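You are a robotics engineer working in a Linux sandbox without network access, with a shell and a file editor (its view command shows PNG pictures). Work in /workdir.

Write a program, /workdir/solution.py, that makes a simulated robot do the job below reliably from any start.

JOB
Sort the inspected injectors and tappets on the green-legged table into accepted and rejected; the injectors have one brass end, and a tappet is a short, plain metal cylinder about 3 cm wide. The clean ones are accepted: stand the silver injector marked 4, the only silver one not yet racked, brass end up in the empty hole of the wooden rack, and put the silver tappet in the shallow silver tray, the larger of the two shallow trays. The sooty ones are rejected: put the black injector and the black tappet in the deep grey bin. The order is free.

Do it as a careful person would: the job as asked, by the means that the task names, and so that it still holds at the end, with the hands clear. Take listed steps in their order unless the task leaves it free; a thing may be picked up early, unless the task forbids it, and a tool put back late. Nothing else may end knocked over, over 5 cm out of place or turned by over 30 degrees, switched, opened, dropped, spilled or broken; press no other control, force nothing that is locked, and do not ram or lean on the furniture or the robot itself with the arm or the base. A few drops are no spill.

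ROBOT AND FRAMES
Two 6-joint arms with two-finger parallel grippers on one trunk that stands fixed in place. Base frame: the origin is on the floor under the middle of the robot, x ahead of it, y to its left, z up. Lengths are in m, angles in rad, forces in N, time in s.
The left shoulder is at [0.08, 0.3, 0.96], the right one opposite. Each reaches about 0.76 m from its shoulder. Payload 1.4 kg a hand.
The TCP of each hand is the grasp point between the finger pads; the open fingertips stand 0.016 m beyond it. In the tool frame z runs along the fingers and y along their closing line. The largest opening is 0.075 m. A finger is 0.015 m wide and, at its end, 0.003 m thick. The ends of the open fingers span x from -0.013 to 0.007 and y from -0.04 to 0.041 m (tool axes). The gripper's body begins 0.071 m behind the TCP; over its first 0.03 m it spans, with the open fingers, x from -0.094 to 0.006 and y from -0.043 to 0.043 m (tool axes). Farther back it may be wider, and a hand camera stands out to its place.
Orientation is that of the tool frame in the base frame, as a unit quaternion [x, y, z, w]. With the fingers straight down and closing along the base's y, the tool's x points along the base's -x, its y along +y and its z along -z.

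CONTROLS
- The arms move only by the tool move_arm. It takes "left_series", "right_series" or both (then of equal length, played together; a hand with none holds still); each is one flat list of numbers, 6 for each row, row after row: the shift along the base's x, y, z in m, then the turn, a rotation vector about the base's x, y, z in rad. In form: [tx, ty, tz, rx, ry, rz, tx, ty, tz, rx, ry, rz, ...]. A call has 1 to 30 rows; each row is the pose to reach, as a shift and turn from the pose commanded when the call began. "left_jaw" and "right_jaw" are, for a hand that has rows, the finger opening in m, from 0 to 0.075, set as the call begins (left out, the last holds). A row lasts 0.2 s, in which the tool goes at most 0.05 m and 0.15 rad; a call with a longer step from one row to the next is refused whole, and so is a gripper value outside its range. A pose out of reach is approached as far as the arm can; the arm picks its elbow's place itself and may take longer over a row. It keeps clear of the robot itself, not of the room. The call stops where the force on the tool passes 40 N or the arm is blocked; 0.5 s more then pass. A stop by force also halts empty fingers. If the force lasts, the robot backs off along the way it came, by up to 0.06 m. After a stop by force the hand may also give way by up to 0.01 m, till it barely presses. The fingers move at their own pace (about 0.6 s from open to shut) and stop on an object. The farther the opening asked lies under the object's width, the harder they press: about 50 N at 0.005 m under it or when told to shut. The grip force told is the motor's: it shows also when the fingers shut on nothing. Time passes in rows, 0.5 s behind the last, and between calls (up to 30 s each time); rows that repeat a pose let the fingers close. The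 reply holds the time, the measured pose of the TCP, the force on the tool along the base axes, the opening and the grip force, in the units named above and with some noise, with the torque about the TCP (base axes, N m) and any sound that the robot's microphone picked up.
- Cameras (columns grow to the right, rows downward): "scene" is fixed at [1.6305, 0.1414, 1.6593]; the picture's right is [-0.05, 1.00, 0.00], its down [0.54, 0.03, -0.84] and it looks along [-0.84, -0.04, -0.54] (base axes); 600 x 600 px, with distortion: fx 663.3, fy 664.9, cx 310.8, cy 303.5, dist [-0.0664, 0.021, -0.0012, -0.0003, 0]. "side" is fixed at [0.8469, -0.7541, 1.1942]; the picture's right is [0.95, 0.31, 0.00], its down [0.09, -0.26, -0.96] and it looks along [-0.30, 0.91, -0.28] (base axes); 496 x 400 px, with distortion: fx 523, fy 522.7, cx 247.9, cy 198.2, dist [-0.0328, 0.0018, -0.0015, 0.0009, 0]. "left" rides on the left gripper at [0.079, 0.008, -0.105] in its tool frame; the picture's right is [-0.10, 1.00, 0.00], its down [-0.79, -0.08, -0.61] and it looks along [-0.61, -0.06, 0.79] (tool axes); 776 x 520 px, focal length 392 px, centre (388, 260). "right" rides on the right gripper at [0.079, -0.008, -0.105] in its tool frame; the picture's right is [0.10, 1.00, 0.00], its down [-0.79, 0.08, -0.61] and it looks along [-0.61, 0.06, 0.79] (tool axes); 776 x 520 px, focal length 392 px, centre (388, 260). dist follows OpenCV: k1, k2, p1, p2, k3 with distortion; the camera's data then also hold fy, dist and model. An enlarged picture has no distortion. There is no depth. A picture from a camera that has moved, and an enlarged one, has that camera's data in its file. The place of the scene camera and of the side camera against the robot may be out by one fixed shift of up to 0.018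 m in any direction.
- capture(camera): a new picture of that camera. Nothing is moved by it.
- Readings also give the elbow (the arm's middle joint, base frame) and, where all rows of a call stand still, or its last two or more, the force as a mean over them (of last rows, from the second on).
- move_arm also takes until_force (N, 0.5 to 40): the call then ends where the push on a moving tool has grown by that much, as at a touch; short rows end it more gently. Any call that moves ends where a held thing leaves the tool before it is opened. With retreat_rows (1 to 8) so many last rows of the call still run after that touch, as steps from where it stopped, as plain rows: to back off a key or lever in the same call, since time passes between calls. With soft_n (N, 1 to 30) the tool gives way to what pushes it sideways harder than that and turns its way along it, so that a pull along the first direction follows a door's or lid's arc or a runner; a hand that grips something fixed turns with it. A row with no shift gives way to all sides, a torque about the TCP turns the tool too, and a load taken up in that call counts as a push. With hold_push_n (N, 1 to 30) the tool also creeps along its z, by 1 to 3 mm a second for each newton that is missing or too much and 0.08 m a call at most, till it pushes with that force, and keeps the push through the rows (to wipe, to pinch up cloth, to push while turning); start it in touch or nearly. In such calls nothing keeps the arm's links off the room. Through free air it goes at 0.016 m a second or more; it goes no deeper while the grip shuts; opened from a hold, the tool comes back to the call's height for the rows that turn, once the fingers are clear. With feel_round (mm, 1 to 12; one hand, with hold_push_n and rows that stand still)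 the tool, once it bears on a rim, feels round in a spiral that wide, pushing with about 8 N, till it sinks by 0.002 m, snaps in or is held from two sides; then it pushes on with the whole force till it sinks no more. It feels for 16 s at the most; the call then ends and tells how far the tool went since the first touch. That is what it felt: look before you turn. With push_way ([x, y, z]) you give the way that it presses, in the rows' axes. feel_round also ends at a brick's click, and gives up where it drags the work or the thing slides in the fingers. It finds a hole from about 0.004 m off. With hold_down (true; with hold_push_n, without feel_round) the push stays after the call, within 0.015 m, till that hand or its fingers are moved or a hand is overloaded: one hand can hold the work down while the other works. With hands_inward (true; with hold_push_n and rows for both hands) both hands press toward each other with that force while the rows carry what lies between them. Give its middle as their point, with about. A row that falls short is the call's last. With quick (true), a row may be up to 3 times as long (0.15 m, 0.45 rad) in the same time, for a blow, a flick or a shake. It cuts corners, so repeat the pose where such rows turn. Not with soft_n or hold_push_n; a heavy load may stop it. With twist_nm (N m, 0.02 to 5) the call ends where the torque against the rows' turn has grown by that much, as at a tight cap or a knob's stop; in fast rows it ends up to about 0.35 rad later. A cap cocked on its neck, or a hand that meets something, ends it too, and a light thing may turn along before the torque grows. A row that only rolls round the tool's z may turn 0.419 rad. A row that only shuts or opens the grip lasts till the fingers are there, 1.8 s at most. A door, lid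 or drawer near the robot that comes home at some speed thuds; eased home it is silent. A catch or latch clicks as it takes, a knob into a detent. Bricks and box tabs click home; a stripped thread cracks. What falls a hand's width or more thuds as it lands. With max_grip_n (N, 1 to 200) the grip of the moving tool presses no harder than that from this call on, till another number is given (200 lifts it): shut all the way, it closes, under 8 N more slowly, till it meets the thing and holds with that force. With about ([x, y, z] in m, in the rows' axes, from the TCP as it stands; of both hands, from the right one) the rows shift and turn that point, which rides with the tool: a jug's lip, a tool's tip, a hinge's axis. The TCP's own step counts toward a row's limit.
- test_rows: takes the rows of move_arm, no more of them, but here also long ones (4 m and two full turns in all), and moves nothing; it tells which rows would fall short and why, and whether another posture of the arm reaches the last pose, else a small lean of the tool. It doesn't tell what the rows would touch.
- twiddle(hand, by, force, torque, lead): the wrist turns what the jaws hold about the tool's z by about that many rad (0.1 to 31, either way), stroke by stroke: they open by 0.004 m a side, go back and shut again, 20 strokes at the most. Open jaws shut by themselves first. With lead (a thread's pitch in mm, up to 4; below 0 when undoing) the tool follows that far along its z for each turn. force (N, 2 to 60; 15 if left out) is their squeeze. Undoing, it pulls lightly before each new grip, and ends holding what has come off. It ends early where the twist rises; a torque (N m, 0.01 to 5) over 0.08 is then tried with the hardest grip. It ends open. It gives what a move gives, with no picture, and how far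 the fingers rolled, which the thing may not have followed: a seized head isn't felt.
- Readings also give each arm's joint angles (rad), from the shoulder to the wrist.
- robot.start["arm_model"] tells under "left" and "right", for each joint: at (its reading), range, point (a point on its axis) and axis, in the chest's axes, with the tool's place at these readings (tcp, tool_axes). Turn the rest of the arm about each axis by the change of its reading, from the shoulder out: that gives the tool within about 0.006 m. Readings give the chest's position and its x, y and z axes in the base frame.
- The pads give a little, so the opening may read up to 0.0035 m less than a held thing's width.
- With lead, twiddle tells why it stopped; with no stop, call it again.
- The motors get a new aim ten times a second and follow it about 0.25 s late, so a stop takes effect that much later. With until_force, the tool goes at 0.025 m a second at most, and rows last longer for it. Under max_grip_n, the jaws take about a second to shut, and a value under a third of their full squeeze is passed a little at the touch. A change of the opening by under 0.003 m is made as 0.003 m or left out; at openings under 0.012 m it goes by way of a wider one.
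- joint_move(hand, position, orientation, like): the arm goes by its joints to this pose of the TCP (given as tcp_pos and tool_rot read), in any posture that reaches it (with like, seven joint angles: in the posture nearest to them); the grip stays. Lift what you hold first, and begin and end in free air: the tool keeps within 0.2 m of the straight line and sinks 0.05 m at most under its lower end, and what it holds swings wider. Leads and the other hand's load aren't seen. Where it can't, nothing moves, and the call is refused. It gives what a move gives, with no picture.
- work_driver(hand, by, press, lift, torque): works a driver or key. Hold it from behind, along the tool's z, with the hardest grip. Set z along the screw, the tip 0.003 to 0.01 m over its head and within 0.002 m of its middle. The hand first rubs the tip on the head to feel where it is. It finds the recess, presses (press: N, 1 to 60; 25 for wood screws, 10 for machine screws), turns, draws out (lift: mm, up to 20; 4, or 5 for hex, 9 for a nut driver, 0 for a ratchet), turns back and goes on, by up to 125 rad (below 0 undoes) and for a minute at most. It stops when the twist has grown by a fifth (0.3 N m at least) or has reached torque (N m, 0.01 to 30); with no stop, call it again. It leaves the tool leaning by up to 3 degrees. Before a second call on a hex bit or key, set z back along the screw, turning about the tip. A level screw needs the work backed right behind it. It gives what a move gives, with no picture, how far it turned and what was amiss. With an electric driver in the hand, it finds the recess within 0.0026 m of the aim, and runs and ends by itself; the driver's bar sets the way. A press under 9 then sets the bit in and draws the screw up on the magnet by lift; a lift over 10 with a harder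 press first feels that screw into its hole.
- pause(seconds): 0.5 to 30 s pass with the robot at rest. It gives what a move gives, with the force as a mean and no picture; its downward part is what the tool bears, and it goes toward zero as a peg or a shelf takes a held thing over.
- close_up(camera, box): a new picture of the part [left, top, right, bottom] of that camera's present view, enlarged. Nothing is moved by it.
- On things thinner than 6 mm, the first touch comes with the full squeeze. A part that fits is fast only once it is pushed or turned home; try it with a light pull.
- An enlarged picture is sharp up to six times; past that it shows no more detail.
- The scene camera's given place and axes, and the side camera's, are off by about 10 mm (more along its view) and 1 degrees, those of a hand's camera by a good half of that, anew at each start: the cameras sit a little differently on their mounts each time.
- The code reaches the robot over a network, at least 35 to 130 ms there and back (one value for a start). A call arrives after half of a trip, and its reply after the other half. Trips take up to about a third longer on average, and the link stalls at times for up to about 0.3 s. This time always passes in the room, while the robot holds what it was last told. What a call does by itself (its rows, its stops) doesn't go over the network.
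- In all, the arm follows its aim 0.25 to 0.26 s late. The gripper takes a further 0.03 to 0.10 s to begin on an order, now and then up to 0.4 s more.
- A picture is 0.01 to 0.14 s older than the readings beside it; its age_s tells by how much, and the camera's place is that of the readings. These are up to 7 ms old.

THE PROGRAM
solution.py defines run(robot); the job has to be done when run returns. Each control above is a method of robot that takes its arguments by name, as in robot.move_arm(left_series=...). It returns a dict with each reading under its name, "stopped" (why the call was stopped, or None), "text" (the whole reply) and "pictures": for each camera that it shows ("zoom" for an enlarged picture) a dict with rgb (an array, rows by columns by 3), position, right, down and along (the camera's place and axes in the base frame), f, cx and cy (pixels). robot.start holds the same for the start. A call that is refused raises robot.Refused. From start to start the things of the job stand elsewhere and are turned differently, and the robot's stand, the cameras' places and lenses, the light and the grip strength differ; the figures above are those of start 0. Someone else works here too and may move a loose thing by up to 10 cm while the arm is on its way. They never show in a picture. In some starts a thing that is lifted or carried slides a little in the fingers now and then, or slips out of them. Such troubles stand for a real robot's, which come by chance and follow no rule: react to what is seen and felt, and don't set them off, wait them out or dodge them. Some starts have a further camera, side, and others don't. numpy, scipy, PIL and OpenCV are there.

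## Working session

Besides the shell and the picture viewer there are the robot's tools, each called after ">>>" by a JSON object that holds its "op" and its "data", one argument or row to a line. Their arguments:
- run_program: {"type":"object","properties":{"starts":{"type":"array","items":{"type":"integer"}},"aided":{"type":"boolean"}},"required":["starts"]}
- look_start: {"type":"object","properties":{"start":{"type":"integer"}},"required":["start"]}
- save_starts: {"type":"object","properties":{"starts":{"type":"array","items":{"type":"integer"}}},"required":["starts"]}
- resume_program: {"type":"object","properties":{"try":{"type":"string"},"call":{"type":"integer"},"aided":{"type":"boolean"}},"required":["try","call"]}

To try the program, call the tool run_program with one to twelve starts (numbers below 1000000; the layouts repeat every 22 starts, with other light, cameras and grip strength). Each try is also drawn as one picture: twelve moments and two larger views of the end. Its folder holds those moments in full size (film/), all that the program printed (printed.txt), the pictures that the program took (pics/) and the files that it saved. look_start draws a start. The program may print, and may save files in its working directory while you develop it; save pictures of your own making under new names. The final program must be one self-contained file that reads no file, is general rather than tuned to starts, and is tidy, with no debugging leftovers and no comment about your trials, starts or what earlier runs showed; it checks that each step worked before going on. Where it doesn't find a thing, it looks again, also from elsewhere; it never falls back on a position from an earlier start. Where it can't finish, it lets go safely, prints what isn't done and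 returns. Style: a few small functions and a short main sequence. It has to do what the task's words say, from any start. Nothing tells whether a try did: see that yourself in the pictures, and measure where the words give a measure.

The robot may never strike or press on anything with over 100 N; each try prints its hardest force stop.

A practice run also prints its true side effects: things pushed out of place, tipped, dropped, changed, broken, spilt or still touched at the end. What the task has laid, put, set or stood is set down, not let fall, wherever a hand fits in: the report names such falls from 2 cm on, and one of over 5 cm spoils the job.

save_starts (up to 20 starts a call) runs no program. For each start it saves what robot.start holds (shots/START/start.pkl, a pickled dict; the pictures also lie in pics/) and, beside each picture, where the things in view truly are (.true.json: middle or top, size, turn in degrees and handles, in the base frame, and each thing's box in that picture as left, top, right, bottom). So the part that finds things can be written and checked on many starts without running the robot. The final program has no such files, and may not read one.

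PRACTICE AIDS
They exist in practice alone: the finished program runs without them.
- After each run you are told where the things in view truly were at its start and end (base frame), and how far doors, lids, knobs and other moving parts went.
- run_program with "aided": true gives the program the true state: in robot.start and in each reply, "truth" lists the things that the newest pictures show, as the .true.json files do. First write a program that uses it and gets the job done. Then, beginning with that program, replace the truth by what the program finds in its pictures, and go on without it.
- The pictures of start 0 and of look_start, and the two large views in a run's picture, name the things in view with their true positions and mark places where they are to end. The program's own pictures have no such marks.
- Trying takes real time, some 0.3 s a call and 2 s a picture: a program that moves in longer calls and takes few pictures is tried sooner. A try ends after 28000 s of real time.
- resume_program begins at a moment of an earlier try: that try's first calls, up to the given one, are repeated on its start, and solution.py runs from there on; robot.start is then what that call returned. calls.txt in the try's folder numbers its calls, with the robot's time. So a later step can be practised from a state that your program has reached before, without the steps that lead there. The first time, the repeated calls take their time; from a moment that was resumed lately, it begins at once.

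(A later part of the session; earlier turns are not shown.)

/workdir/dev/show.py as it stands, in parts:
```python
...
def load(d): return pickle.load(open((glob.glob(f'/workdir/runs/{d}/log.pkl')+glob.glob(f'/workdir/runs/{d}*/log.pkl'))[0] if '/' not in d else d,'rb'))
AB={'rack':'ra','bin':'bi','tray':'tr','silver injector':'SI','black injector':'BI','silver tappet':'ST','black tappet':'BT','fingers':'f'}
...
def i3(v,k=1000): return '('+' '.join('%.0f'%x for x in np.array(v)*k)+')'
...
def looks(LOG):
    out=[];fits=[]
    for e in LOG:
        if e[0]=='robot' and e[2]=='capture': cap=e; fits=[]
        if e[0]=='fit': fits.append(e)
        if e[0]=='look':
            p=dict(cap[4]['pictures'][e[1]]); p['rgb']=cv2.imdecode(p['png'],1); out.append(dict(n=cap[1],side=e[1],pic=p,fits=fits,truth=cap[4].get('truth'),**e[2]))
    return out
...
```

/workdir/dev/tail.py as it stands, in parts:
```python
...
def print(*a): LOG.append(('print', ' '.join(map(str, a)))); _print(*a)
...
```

```bash
cd /workdir/dev; python show.py 012_start2 v 22 62 | cut -c1-150 | grep -v plan_place; python show.py 012_start2 s 255 277 | cut -c1-150 | tail -12;  python show.py 012_start19 s 18 45 | cut -c1-150 | grep -v plan_place
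```

```text
22    go (583 -42 919) 20,68,0 err (-0.2 0.7 -0.8) F (4 2 -0) w61.9
23   jaw 0.0 -> 0.0263 59.1 
24    go (582 -41 947) 20,67,0 err (-5.4 -5.1 -14.7) F (4 3 -4) w26.3
25    go (582 -41 947) 20,67,0 err (-0.5 -0.0 -2.0) F (-1 -1 -4) w26.3
26 r (581 -43 942) d(-0 -2 -2) 0.4 ra57/704 bi62/224 tr68/256 ST58/141 BT39/21 hold(-2.7 0.1 -1.2) a-110.6 m31,60,60/272 
26 == put ['right']
27    go (581 -43 1015) 20,66,0 err (2.5 0.7 -0.6) F (-4 -3 -6) w26.3
28    go (680 -26 1015) -6,74,2 err (2.3 1.7 1.6) F (-14 -9 -6) w26.3
29    go (680 -26 1002) -6,73,1 err (-0.2 0.7 2.1) F (-4 -3 -3) w26.3
29 PRINT TEST bias [0.5 3.5]
30 r (674 -19 1003) d(-5 6 -1) 0.4 ra41/264 bi71/236 hold(-2.7 0.1 -1.2) a-110.6 m53,57,60/286 
31    go (680 -24 980) -7,69,0 err (-1.5 2.3 -2.1) F (3 2 -1) w26.3
32 r (680 -19 976) d(1 2 -2) 0.5 ra17/553 bi59/361 hold(-2.7 0.1 -1.2) a-110.6 m55,61,62/286 MISS ra
32 PRINT the rack is not where it was
32 == put ['right']
33    go (680 -19 1030) -6,76,4 err (0.7 1.9 -5.6) F (8 6 -2) w26.3
34    go (460 -160 1110) 8,35,0 err (-0.9 -3.9 22.5) F (2 2 -1) w26.3
35    go (460 -160 1110) 8,35,0 err (-0.5 -1.9 -4.1) F (6 2 3) w26.3
36 r (459 -165 1111) d(-0 -3 5) 1.2 ra63/471 bi59/491 tr64/256 ST64/154 hold(-2.7 0.1 -1.2) a-110.6 m62,65,66/286 
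37    go (681 -26 1002) -5,73,2 err (-0.6 0.3 -13.3) F (-7 -5 -4) w26.3
38    go (681 -26 1002) -5,73,2 err (2.3 1.9 6.4) F (-4 -4 -5) w26.3
38 PRINT TEST bias [0.5 3.5]
39 r (683 -22 1004) d(-0 2 -5) 0.9 ra54/204 bi63/221 hold(-2.7 0.1 -1.2) a-110.6 m54,60,60/285 
40    go (682 -22 980) -6,68,0 err (-0.0 1.6 -0.3) F (-7 -4 -2) w26.3
41 r (682 -22 980) d(-0 -1 0) 0.4 ra15/479 bi65/350 hold(-2.7 0.1 -1.2) a-110.6 m54,59,62/286 MISS ra
41 PRINT the rack is not where it was
41 == put ['right']
42    go (682 -22 1030) -5,76,4 err (-0.1 1.0 -5.2) F (13 9 -0) w26.3
43    go (460 -160 1110) 8,35,0 err (-0.3 -2.7 19.1) F (-4 -1 -7) w26.3
44    go (460 -160 1110) 8,35,0 err (-0.9 -0.2 3.6) F (1 1 1) w26.3
45 r (460 -160 1117) d(1 -0 4) 1.2 ra61/469 bi59/476 tr68/265 ST65/153 BT7/8 hold(-2.7 0.1 -1.2) a-110.6 m62,64,64/286 
46    go (681 -26 1002) -5,73,2 err (0.3 -0.8 -15.8) F (-12 -8 -4) w26.3
47    go (681 -26 1002) -5,73,2 err (0.7 -0.1 -2.0) F (0 0 -3) w26.3
47 PRINT TEST bias [0.5 3.5]
48 r (679 -26 996) d(-3 0 -4) 0.7 ra46/292 bi75/281 hold(-2.7 0.1 -1.2) a-110.6 m51,53,57/286 
49    go (682 -22 980) -6,68,0 err (2.5 -3.7 0.7) F (-13 -10 -4) w26.3
50    go (682 -22 980) -6,68,0 err (-1.4 3.2 -0.8) F (-4 -2 -2) w26.3
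51    go (682 -22 980) -6,68,0 err (-0.5 -0.7 -0.4) F (-0 -1 -2) w26.3
52 r (682 -21 978) d(0 2 -1) 0.1 ra15/493 bi50/353 hold(-2.7 0.1 -1.2) a-110.7 m53,57,60/285 MISS ra
52 PRINT the rack is not where it was
52 == put ['right']
53    go (682 -21 1030) -5,77,4 err (0.4 3.5 -1.5) F (12 8 1) w26.3
54    go (460 -160 1110) 8,35,0 err (-1.1 -1.5 19.2) F (-1 0 -4) w26.3
55    go (460 -160 1110) 8,35,0 err (-2.3 -0.4 1.8) F (4 2 4) w26.3
56 r (460 -161 1116) d(3 -0 5) 0.6 ra61/463 bi59/483 tr68/272 ST66/148 BT28/17 hold(-2.7 0.1 -1.2) a-110.6 m62,62,65/286 
57    go (682 -24 1002) -1,72,0 err (-0.6 -0.4 -15.6) F (-7 -5 -2) w26.3
58    go (682 -24 1002) -1,72,0 err (0.6 -0.1 -3.4) F (3 2 -3) w26.3
58 PRINT TEST bias [0.5 3.5]
59 r (680 -25 994) d(-3 -1 -4) 0.5 ra50/354 bi62/280 hold(-2.7 0.1 -1.2) a-110.6 m52,56,60/285 
60    go (683 -20 980) -2,69,0 err (1.3 -0.9 0.6) F (-16 -10 -6) w26.3
61 r (683 -20 982) d(-1 1 1) 0.3 ra39/463 bi57/326 hold(-2.7 0.1 -1.2) a-110.6 m52,56,61/286 
62    go (683 -21 955) -2,69,0 err (-1.9 -0.7 -1.9) F (2 2 -0) w26.3
260    plan_place l ST 0.0 (654 367 870) 38,42,0
262 l (655 366 950) d(-0 -2 3) 0.8 ra53/170 tr69/574 BT24/106 hold(5.8 0.0 3.3) a-140.9 m58,59,68/266 
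264 l (650 369 915) d(1 -1 -0) 0.2 ra58/155 tr59/810 BT19/94 hold(5.8 0.0 3.2) a-141.0 m64,65,69/266 MISS BT
269   jaw 0.04 -> 0.0403 0.0 
273 l (617 371 953) d(0 2 -0) 0.2 ra25/32 tr76/757 ST72/242 BT17/69 MISS BT
274 r (465 -163 1116) d(5 -3 0) 1.2 ra47/491 bi59/537 tr55/205 SI50/74 BI34/56 MISS BT
277 l (458 156 1110) d(-2 -5 2) 0.4 ra64/539 bi54/564 tr77/202 SI14/67 BI18/46 ST65/141 BT37/59 
277    plan_place r BT 4.5 (703 -200 888) -3,49,-3
277 PRINT silver injector: in the rack
277 PRINT black injector: in the bin
277 PRINT NOT DONE: black tappet into the bin (could not be put there)
277 PRINT silver tappet: in the tray
18   jaw 0.0 -> 0.0296 54.9 
20 l (666 258 893) d(-0 -0 -1) 0.1 ra69/143 tr74/873 hold(4.9 0.0 2.5) a-132.9 m57,54,63/270 
20 == put ['left']
23 l (739 288 960) d(0 0 1) 0.3 tr74/362 hold(4.9 0.0 2.5) a-132.9 m54,58,63/271 
25 l (741 291 924) d(-0 1 1) 0.5 tr52/821 hold(4.9 0.0 2.5) a-132.9 m57,57,66/268 
27   jaw 0.04 -> 0.0394 0.0 
31 l (693 294 957) d(-0 1 1) 0.6 ra47/33 tr53/824 ST55/231 
31    plan_pick r SI 11.8 (650 -98 919) 18,72,0
31    plan_pick r BI 19.0 (580 -251 868) 11,47,1
31    plan_pick r BT 26.7 (633 -351 868) -2,47,0
35 == pick ['right', 'silver injector']
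36   jaw 0.062 -> 0.0621 0.2 
38 r (558 -127 962) d(-0 1 -4) 1.2 ra47/584 bi57/296 tr61/353 SI38/178 ST60/52 
40 r (595 -119 935) d(3 1 -1) 0.5 ra48/547 bi55/388 tr53/298 SI54/229 ST59/38 
42 r (628 -111 928) d(3 -5 1) 0.4 ra49/592 bi52/461 tr60/258 SI53/283 ST57/25 
44 r (645 -103 918) d(0 -0 0) 0.1 ra50/631 bi55/550 tr72/242 SI56/328 ST26/17 
45   jaw 0.0 -> 0.0296 55.2 
```

```bash
cd /workdir/dev; python show.py 012_start2 s 0 14 | cut -c1-150 | grep -v plan_p; python - <<'EOF'
from show import *
for l in looks(load('012_start2'))[:5]: print(l['n'],{AB[n]:i3(F[:3,3]) for n,F in l['poses'].items() if n in AB})
EOF
python show.py 012_start2 p 2 776 $(python -c "
from show import *
print(*[l['n'] for l in looks(load('012_start2'))[:4]])") 30 32
```

```text
3 r (449 -166 1099) d(0 0 0) 0.0  MISS BI,SI,BT
6 l (455 163 1103) d(-5 4 -4) 3.2 ra66/518 bi58/544 tr77/334 ST64/144 MISS BI
8 r (460 -162 1106) d(1 -1 -1) 0.3 ra61/436 bi62/567 tr67/267 SI53/106 ST67/145 BT24/15 MISS BI
10 l (461 159 1112) d(-1 -0 -0) 0.3 ra65/540 bi60/536 tr85/208 SI45/115 ST61/83 BT42/57 MISS BI
12 r (403 -209 1096) d(1 0 1) 1.1 ra59/388 bi65/448 tr64/162 SI54/90 ST67/129 
12 == pick ['right', 'silver injector']
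13   jaw 0.062 -> 0.0619 0.1 
3 {'ra': '(689 48 850)', 'bi': '(706 -159 850)', 'tr': '(670 361 850)', 'ST': '(585 126 862)'}
6 {'ra': '(686 47 850)', 'bi': '(704 -160 850)', 'tr': '(665 361 850)', 'ST': '(581 123 863)', 'SI': '(585 -42 919)', 'BT': '(723 448 862)'}
8 {'ra': '(686 47 850)', 'bi': '(705 -160 850)', 'tr': '(663 361 850)', 'ST': '(580 123 863)', 'SI': '(584 -41 919)', 'BT': '(720 449 863)'}
10 {'ra': '(685 48 850)', 'bi': '(705 -159 850)', 'tr': '(661 362 850)', 'ST': '(579 124 863)', 'SI': '(583 -41 919)', 'BT': '(718 450 863)'}
12 {'ra': '(684 49 850)', 'bi': '(707 -157 850)', 'tr': '(656 363 850)', 'ST': '(577 124 863)', 'SI': '(584 -40 919)', 'BT': '(711 452 863)', 'BI': '(549 -273 864)'}
```

View /workdir/out/m.png

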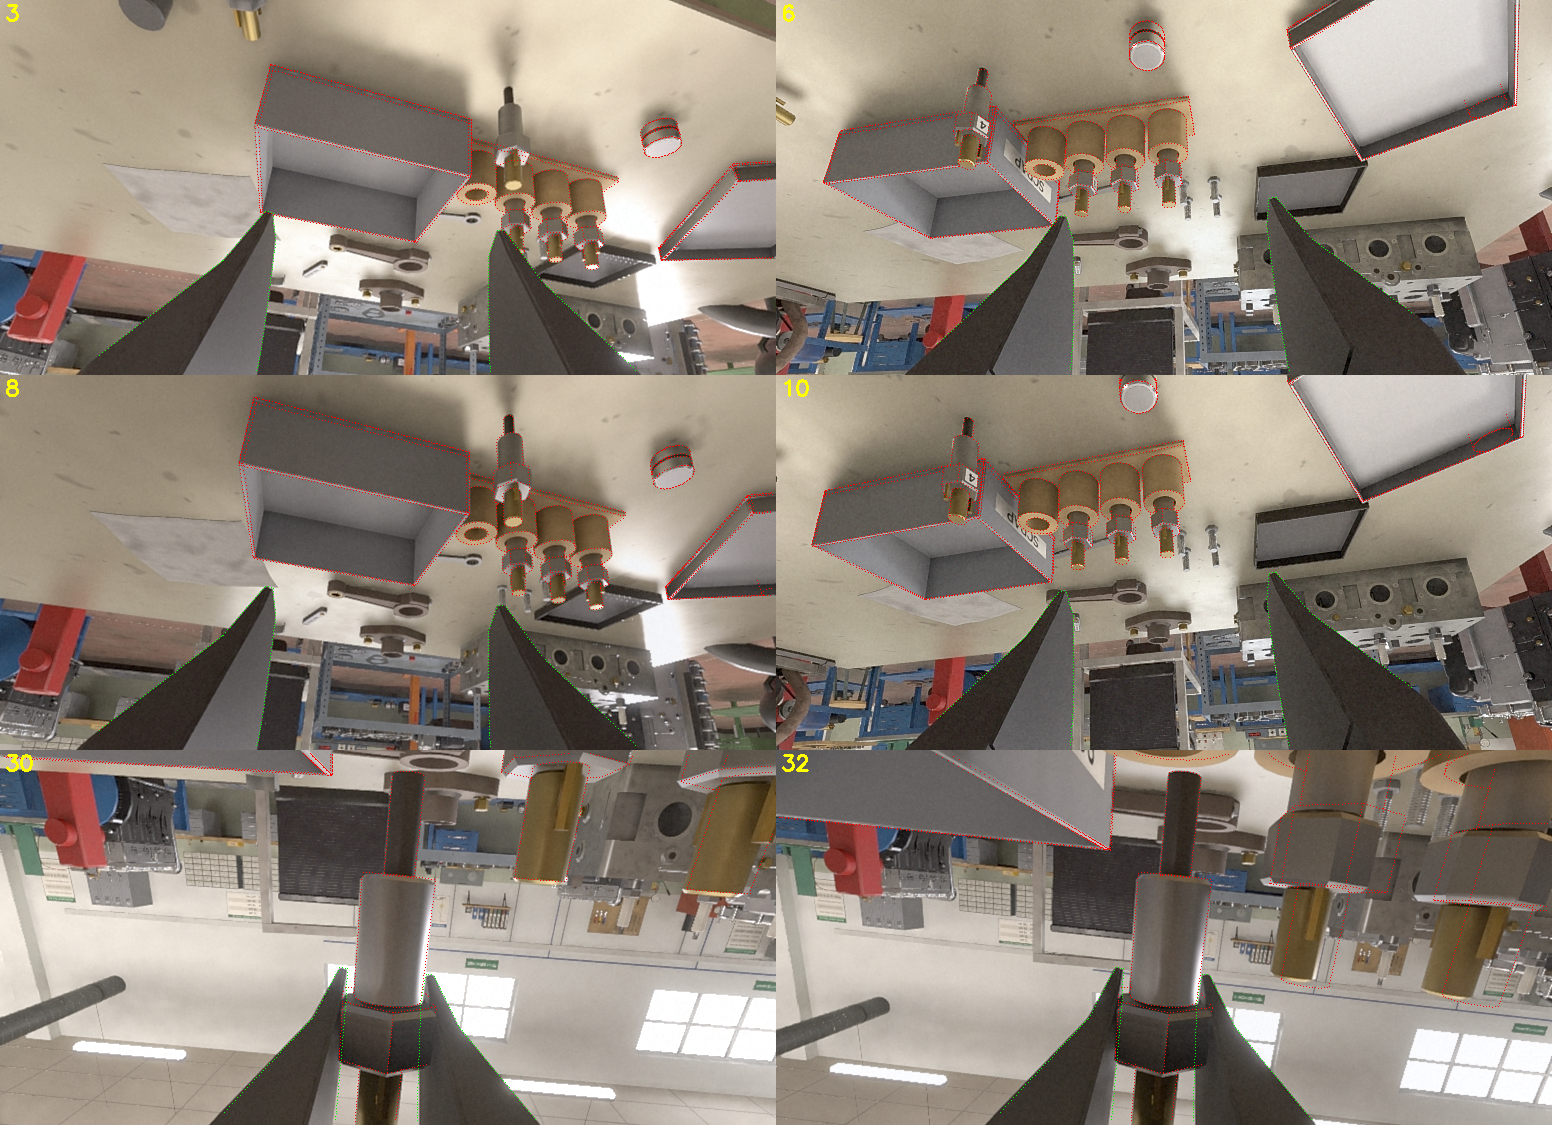

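```bash
cd /workdir; wc -l src/*.py; cat src/a_shapes.py src/b_vision.py
```

```text
  197 src/a_shapes.py
  175 src/b_vision.py
   77 src/c_search.py
  165 src/d_hand.py
  128 src/e_world.py
  147 src/f_plan.py
  190 src/g_job.py
 1079 total
import copy
import itertools

import cv2
import numpy as np
from scipy.spatial.transform import Rotation

TABLE_Z = 0.85
UP = np.array([0.0, 0.0, 1.0])


# ---------------------------------------------------------------- geometry

def turn(vectors):
    vectors = np.asarray(vectors, float)
    return Rotation.from_rotvec(vectors.reshape(-1, 3)).as_matrix().reshape(vectors.shape[:-1] + (3, 3))


def unit(v):
    return v / (np.linalg.norm(v, axis=-1, keepdims=True) + 1e-12)


def grid(*axes):
    return np.stack(np.meshgrid(*axes, indexing="ij"), -1).reshape(-1, len(axes))


def pose(position=(0, 0, 0), rotation=np.eye(3)):
    """A 4 x 4 pose, or a stack of them."""
    position, rotation = np.asarray(position, float), np.asarray(rotation)
    out = np.zeros(np.broadcast_shapes(position.shape[:-1], rotation.shape[:-2]) + (4, 4))
    out[..., :3, :3], out[..., :3, 3], out[..., 3, 3] = rotation, position, 1
    return out


def spun(axis, degrees):
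    """Poses that are only turned, about axis 0, 1 or 2."""
    return pose(rotation=turn(np.radians(degrees)[..., None] * np.eye(3)[axis]))


def apply(frame, points):
    return points @ np.swapaxes(frame[..., :3, :3], -1, -2) + frame[..., None, :3, 3]


def nudged(frame, step):
    """The frame shifted by step[:3] and turned about its own origin by step[3:]."""
    return pose(frame[..., :3, 3] + step[..., :3], turn(step[..., 3:]) @ frame[..., :3, :3])


def step_between(a, b):
    twist = Rotation.from_matrix(b[..., :3, :3] @ a[:3, :3].T).as_rotvec()
    return np.concatenate([b[..., :3, 3] - a[:3, 3], twist], -1)


def dot(a, b):
    return (a * b).sum(-1, keepdims=True)


def raised(frame, height):
    return pose(np.multiply.outer(height, UP)) @ frame


def backed(frame, distance):
    return frame @ pose(np.multiply.outer(distance, -UP))


def swing(a, b):
    """The shortest turn that takes direction a to direction b."""
    axis = np.cross(a, b)
    return turn(unit(axis) * np.arctan2(np.linalg.norm(axis), a @ b))


def carried(frame, old, new):
    """The frame taken along by a round part whose middle and axis go from one pose to another."""
    return pose(new[:3, 3], swing(old[:3, 2], new[:3, 2])) @ pose(-old[:3, 3]) @ frame


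def apart(a, b):
    """How far the middles of two poses lie apart, with the angle between their axes counted at 5 cm."""
    return np.linalg.norm(a[:3, 3] - b[:3, 3]) + 0.05 * np.linalg.norm(a[:3, 2] - b[:3, 2])


def spread(millimetres, degrees):
    """How far a pose may be off, along and about the three axes."""
    return np.r_[np.ones(3) * millimetres / 1000, np.radians(np.ones(3) * degrees)]


# ---------------------------------------------------------------- shapes (drawn in mm)

class Solid:
    """A convex body between two rings of corners, with its faces and edges."""

    def __init__(self, ring0, ring1, colour, drawn=True):
        a, b = np.array(ring0) / 1000, np.array(ring1) / 1000
        a2, b2, n = np.roll(a, -1, 0), np.roll(b, -1, 0), len(a)
        self.corners, self.colour, self.drawn = np.r_[a, b], colour, drawn
        self.centre = self.corners.mean(0)
        self.middles = np.r_[(a + a2 + b + b2) / 4, [a.mean(0), b.mean(0)]]
        areas = np.r_[np.cross(b2 - a, b - a2), [np.cross(a, a2).sum(0), np.cross(b, b2).sum(0)]] / 2
        self.areas = areas * np.sign(dot(self.middles - self.centre, areas))
        self.normals = unit(self.areas)
        self.offsets = (self.normals * self.middles).sum(1)
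        k = np.arange(n)
        self.edges = np.stack([np.r_[a, b, a], np.r_[a2, b2, b]], 1)
        self.faces = np.stack([np.r_[k, k, k], np.r_[[n] * n, [n + 1] * n, (k - 1) % n]], 1)
        self.sharp = self.normals[self.faces].prod(1).sum(1) < 0.7

    def seen_edges(self, eye):
        front = (self.normals @ eye > self.offsets)[self.faces].sum(1)
        return self.edges[self.drawn & ((front == 1) | (front == 2) & self.sharp)]

    def hides(self, eye, points):
        a = self.normals @ eye - self.offsets + 4e-4
        b = points @ self.normals.T - self.offsets + 4e-4
        t = a / (a - b + 1e-12)
        enter = np.where(a > 0, np.where(b < 0, t, 2), 0).max(1)
        return enter < np.where((a <= 0) & (b > 0), t, 1).min(1)


def ring(radius, z, x=0, sides=20):
    a = np.arange(sides) * 2 * np.pi / sides
    return np.c_[x + radius * np.sin(a), radius * np.cos(a), np.full(sides, z)]


def rod(radius, z0, z1, colour, x=0, sides=20):
    return Solid(ring(radius, z0, x, sides), ring(radius, z1, x, sides), colour)


def oblong(xs, ys, z):
    return [(xs[i], ys[j], z) for i, j in ((0, 0), (1, 0), (1, 1), (0, 1))]


def box(xs, ys, zs, colour="dark"):
    return Solid(oblong(xs, ys, zs[0]), oblong(xs, ys, zs[1]), colour)


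def open_box(x, y, height, wall, floor):
    sides = [((s * x, s * (x - wall)), (-y, y)) for s in (-1, 1)] + [((-x, x), (s * y, s * (y - wall))) for s in (-1, 1)]
    return [box((-x, x), (-y, y), (0, floor), "grey")] + [box(*side, (0, height), "grey") for side in sides]


def injector(colour, x=0, z=0):
    """Nozzle, body, hexagon and brass end, about the middle of the hexagon."""
    return [rod(4.25, z - 69, z - 44, "dark", x), rod(10.3, z - 44, z - 9, colour, x),
            rod(15.6, z - 9, z + 9, colour, x, sides=6), rod(6.8, z + 9, z + 36, "warm", x)]


def tappet(colour, grooves=()):
    """A cylinder with chamfered ends, about its middle."""
    profile = [ring(14.2, -12.5), *[ring(15.4, z) for z in (-11.3, *grooves, 11.3)], ring(14.2, 12.5)]
    return [Solid(a, b, colour) for a, b in zip(profile, profile[1:])]


def rack():
    """A plate with four tubes; the one at x = 72 is empty."""
    solids = [box((-100, 100), (-29, 29), (0, 6), "warm"), rod(12.5, 49, 50.5, "warm", 72)]
    solids += [rod(21.5, 6, 50, "warm", x) for x in (-72, -24, 24, 72)]
    return solids + [s for x in (-72, -24, 24) for s in injector("steel", x, 75)]


def fingers(opening):
    """The fingers in the tool frame; only the edges of their outline are drawn."""
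    solids, half = [], opening * 500
    for s in (-1, 1):
        tip, middle, root = (oblong(xs, (s * half, s * (half + thick)), z) for xs, thick, z in
                             (((-5.6, 6.3), 2.6, 16), ((-26.9, 6.9), 7, -11.4), ((-41.4, 7.6), 20.3, -45)))
        solids += [Solid(tip, middle, "dark", np.isin(range(12), (0, 1, 2, 3, 8, 10, 11))),
                   Solid(middle, root, "dark", np.isin(range(12), (8, 10, 11)))]
    return solids


def corners(solids):
    return np.concatenate([s.corners for s in solids])


def edge_dots(solids, gap=0.009):
    edges = np.concatenate([s.edges for s in solids])
    dots = np.concatenate([np.linspace(a, b, int(np.linalg.norm(b - a) / gap) + 2) for a, b in edges])
    return dots[np.unique((dots / 0.004).round(), axis=0, return_index=True)[1]]


def hand_dots(opening):
    """Dots on the gripper's outside in the tool frame: fingers, their roots, palm, motor, camera and its stalk."""
    out = opening * 500 + 22
    roots = Solid(oblong((-42, 8), (-out, out), -45), oblong((-92, 12), (-out, out), -60), "dark")
    return edge_dots(fingers(opening) + [roots, box((-94, 8), (-45, 45), (-100, -71)), rod(32, -190, -100, "dark", -44, 8),
                                         box((71, 95), (-19, 19), (-124, -100)), box((8, 71), (-8, 8), (-116, -106))])


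SHAPES = {
    "rack": rack(),
    "bin": open_box(80, 100, 70, 3, 6),
    "tray": open_box(110, 75, 22, 2, 2),
    "silver injector": injector("steel"),
    "black injector": injector("dark"),
    "silver tappet": tappet("steel", (-1.9, 0.8)),
    "black tappet": tappet("dark"),
}


# ---------------------------------------------------------------- pictures

def soft(x):
    return 0.5 + 0.5 * np.tanh(x)


class View:
    """A hand camera's picture. The camera's mount and the (solids, pose) bodies in riders are in the tool frame."""

    def __init__(self, side, picture, mount=np.eye(4), riders=()):
        self.side, self.mount, self.riders = side, mount, riders
        self.stand(np.eye(4))
        self.f, self.middle = picture["f"], np.array([picture["cx"], picture["cy"]]) - 0.5
        above_palm = picture["rgb"][:375].astype(np.float32)
        r, g, b = np.moveaxis(np.log(cv2.GaussianBlur(above_palm, (0, 0), 0.8) + 20), 2, 0)
        self.tones = np.dstack([(r + g + b) / 3, 2 * (r - b), 2 * (r - g)])
        self.size = np.array(r.shape[::-1])
        dx, dy = (cv2.Sobel(self.tones, -1, *k, scale=1 / 8) for k in ((1, 0), (0, 1)))
        xx, xy, yy = (dx * dx).sum(2), (dx * dy).sum(2), (dy * dy).sum(2)
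        self.grain = 0.012 + 1.5 * np.sqrt(np.median((xx + yy)[:200]))
        clear, angle = (xx + yy) / (xx + yy + self.grain ** 2), np.arctan2(2 * xy, xx - yy)
        self.edges = np.float32([clear * np.maximum(np.cos(angle - k * np.pi / 4), 0) ** 2 for k in range(8)])

    def stand(self, tool):
        self.frame, self.near = tool @ self.mount, [(solids, tool @ frame) for solids, frame in self.riders]

    def project(self, points):
        local = (points - self.frame[:3, 3]) @ self.frame[:3, :3]
        return local[..., :2] / np.maximum(local[..., 2:], 0.01) * self.f + self.middle

    def cells(self, points):
        """The rows and columns that show the points."""
        pixels = np.clip(self.project(points).round(), 0, self.size - 1).astype(int)
        return pixels[..., 1], pixels[..., 0]

    def shows(self, points, bodies):
        """Which points lie in the picture with none of the (solids, pose) bodies before them."""
        pixels = self.project(points)
        seen = ((pixels > 3) & (pixels < self.size - 4)).all(-1)
        for solids, frame in bodies + self.near:
            back = np.linalg.inv(frame)
            eye, local = (back @ self.frame)[:3, 3], apply(back, points)
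            for solid in solids:
                seen[seen] = ~solid.hides(eye, local[seen])
        return seen

    def outline(self, bodies, others=(), spacing=4.0):
        """Points along the bodies' visible edges, their normals in the picture, and whose they are."""
        edges = [apply(frame, np.concatenate([s.seen_edges((np.linalg.inv(frame) @ self.frame)[:3, 3]) for s in solids]))
                 for solids, frame in bodies]
        owner = np.repeat(np.arange(len(edges)), [len(e) for e in edges])
        edges = np.concatenate(edges)
        along = np.diff(np.clip(self.project(edges), -500, 1300), axis=1)[:, 0]
        total = np.r_[0, np.cumsum(np.linalg.norm(along, axis=1) + 1e-6)]
        where = np.interp(np.arange(spacing / 2, total[-1], spacing), total, np.arange(len(total)))
        k = where.astype(int)
        ways = edges[k, 1] - edges[k, 0]
        points = edges[k, 0] + (where - k)[:, None] * ways
        normals = unit(self.project(points + 1e-3 * ways) - self.project(points))[:, ::-1] * [1, -1]
        seen = self.shows(points, [*bodies, *others])
        return points[seen], normals[seen], owner[k][seen]

    def nearest_edges(self, pixels, normals, reach):
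        """For each pixel: how far along its normal the nearest clear edge lies, and how clear it is."""
        steps = np.arange(-reach - 1, reach + 1.01, 0.5)
        lines = pixels[:, None] + steps[:, None] * normals[:, None]
        side = 1.2 * normals[:, None, ::-1] * [1, -1]
        tones = sum(cv2.remap(self.tones, np.float32(lines + k * side), None, cv2.INTER_LINEAR,
                              borderMode=cv2.BORDER_REPLICATE) for k in (-1, 0, 1)) / 3
        slope = np.linalg.norm(tones[:, 2:] - tones[:, :-2], axis=2)
        left, mid, right, steps = slope[:, :-2], slope[:, 1:-1], slope[:, 2:], steps[2:-2]
        clear = np.where((mid > left) & (mid >= right), mid / (mid + 2 * self.grain), 0)
        pick = np.arange(len(pixels)), (clear * np.exp(-(steps / reach) ** 2)).argmax(1)
        fine = 0.25 * (right - left)[pick] / np.maximum((2 * mid - left - right)[pick], 1e-6)
        return steps[pick[1]] + np.clip(fine, -0.25, 0.25), clear[pick]


def directions(normals):
    return np.round(np.arctan2(normals[:, 1], normals[:, 0]) * 8 / np.pi).astype(int) % 8


def blurred(maps, width):
    return np.array([cv2.GaussianBlur(m, (0, 0), width) for m in maps])


def best_guess(view, points, normals, flow, wide):
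    """Of many trials within the uncertainty, the step that lays the points best on the edges."""
    pick = np.linspace(0, len(points) - 1, 250).astype(int)
    pixels, way, flow = view.project(points[pick]), directions(normals[pick]), flow[pick]
    _, sizes, axes = np.linalg.svd(flow.reshape(500, -1) / 16, full_matrices=False)
    flow, widths = flow @ axes[:6].T, np.minimum(1.3, wide / (sizes[:6] + 1e-6))
    random, best = np.random.default_rng(0), np.zeros((1, 6))
    for scale in (1, 0.35, 0.12):
        span = scale * (widths * sizes[:6]).max()
        blur, count = np.clip(0.6 * span, 1, 4.5), int(np.clip(400 * span, 1500, 16000))
        steps = np.r_[best, random.choice(best, count) + scale * widths * random.normal(size=(count, 6))]
        columns, rows = np.clip(pixels + np.moveaxis(flow @ steps.T, 2, 0) + 0.5, 0, view.size - 1).astype(int).T
        score = blurred(view.edges, blur)[way[:, None], rows, columns].mean(0)
        best = steps[np.argsort(0.002 * (steps ** 2).sum(1) - score)[:12]]
    return best[0] @ axes[:6]


class Belief:
    """The poses of hands and things, with their joint uncertainty."""

    def __init__(self, shapes):
        self.shapes, self.poses, self.cov = shapes, {}, np.zeros((0, 0))

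    def bodies(self, names):
        return [(self.shapes[name], self.poses[name]) for name in names]

    def put(self, name, frame, slack, follows=()):
        """Set a pose. Its error is the slack plus what it takes over from others, by (name, matrix) pairs."""
        if name not in self.poses:
            self.cov = np.pad(self.cov, (0, 6))
        self.poses = {**self.poses, name: frame}
        part, carry = 6 * list(self.poses).index(name) + np.arange(6), np.eye(len(self.cov))
        carry[part] = np.hstack([dict(follows).get(other, np.zeros((6, 6))) for other in self.poses])
        self.cov = carry @ self.cov @ carry.T
        self.cov[part, part] += slack ** 2 + 1e-12

    def drop(self, name):
        kept = np.repeat([other != name for other in self.poses], 6)
        self.poses, self.cov = {n: p for n, p in self.poses.items() if n != name}, self.cov[np.ix_(kept, kept)]

    def variants(self, view):
        """This belief and, while the camera's tilt is unsure, others with the tilts that it may well have."""
        tilt = np.concatenate([np.r_[0, 0, 0, view.frame[:3, 0]] * (name == view.side) for name in self.poses])
        variance, options = tilt @ self.cov @ tilt, []
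        for angle in np.radians([0, -3.2, 3.2, -6.4, 6.4]):
            if angle ** 2 < 5 * variance:
                options.append(copy.copy(self))
                steps = (self.cov @ tilt * angle / variance).reshape(-1, 6)
                options[-1].poses = dict(zip(self.poses, nudged(np.array(list(self.poses.values())), steps)))
        return options

    def flow(self, view, points, owners):
        """How each point's pixel moves with a step of each pose."""
        pixels = view.project(points)
        pull = np.stack([view.project(points + 1e-5 * e) - pixels for e in np.eye(3)], 2) / 1e-5
        return np.dstack([np.dstack([pull, np.cross((points - frame[:3, 3])[:, None], pull)])
                          * (-1 if name == view.side else (owners == name)[:, None, None])
                          for name, frame in self.poses.items()])

    def fit(self, view, names, others=(), wide=45):
        """A new belief whose named things lie on the picture's edges, and for each of these
        the share of its visible outline that meets an edge and that outline's length."""
        if not names:
            return self, {}
        new, root = copy.copy(self), np.linalg.cholesky(self.cov)
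        start, gone = np.array(list(self.poses.values())), np.zeros(len(root))
        for reach in (None, 6, 4, 3, 2, 2):
            view.stand(new.poses[view.side])
            points, normals, owner = view.outline(new.bodies(names), others)
            if len(points) < 10:
                return self, {name: (0, 0) for name in names}
            flow = new.flow(view, points, np.array(names)[owner]) @ root
            if reach is None:
                gone = best_guess(view, points, normals, flow, wide)
            else:
                slope = (flow * normals[..., None]).sum(1)
                miss, clear = view.nearest_edges(view.project(points), normals, reach)
                miss = miss + slope @ gone
                for width in reach / np.arange(1, 5):
                    weighted = slope.T * (clear / (1 + ((miss - slope @ gone) / width) ** 2)) ** 2 / (2 + reach)
                    firmness = weighted @ slope + np.eye(len(gone))
                    gone = np.linalg.solve(firmness, weighted @ miss)
            new.poses = dict(zip(self.poses, nudged(start, (root @ gone).reshape(-1, 6))))
        new.cov = root @ np.linalg.solve(firmness, root.T)
        met = view.edges[(directions(normals), *view.cells(points))] * (abs(miss - slope @ gone) < 1.5)
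        view.stand(new.poses[view.side])
        return new, {name: (met[owner == k].sum() / max(1, (owner == k).sum()), (owner == k).sum())
                     for k, name in enumerate(names)}
```

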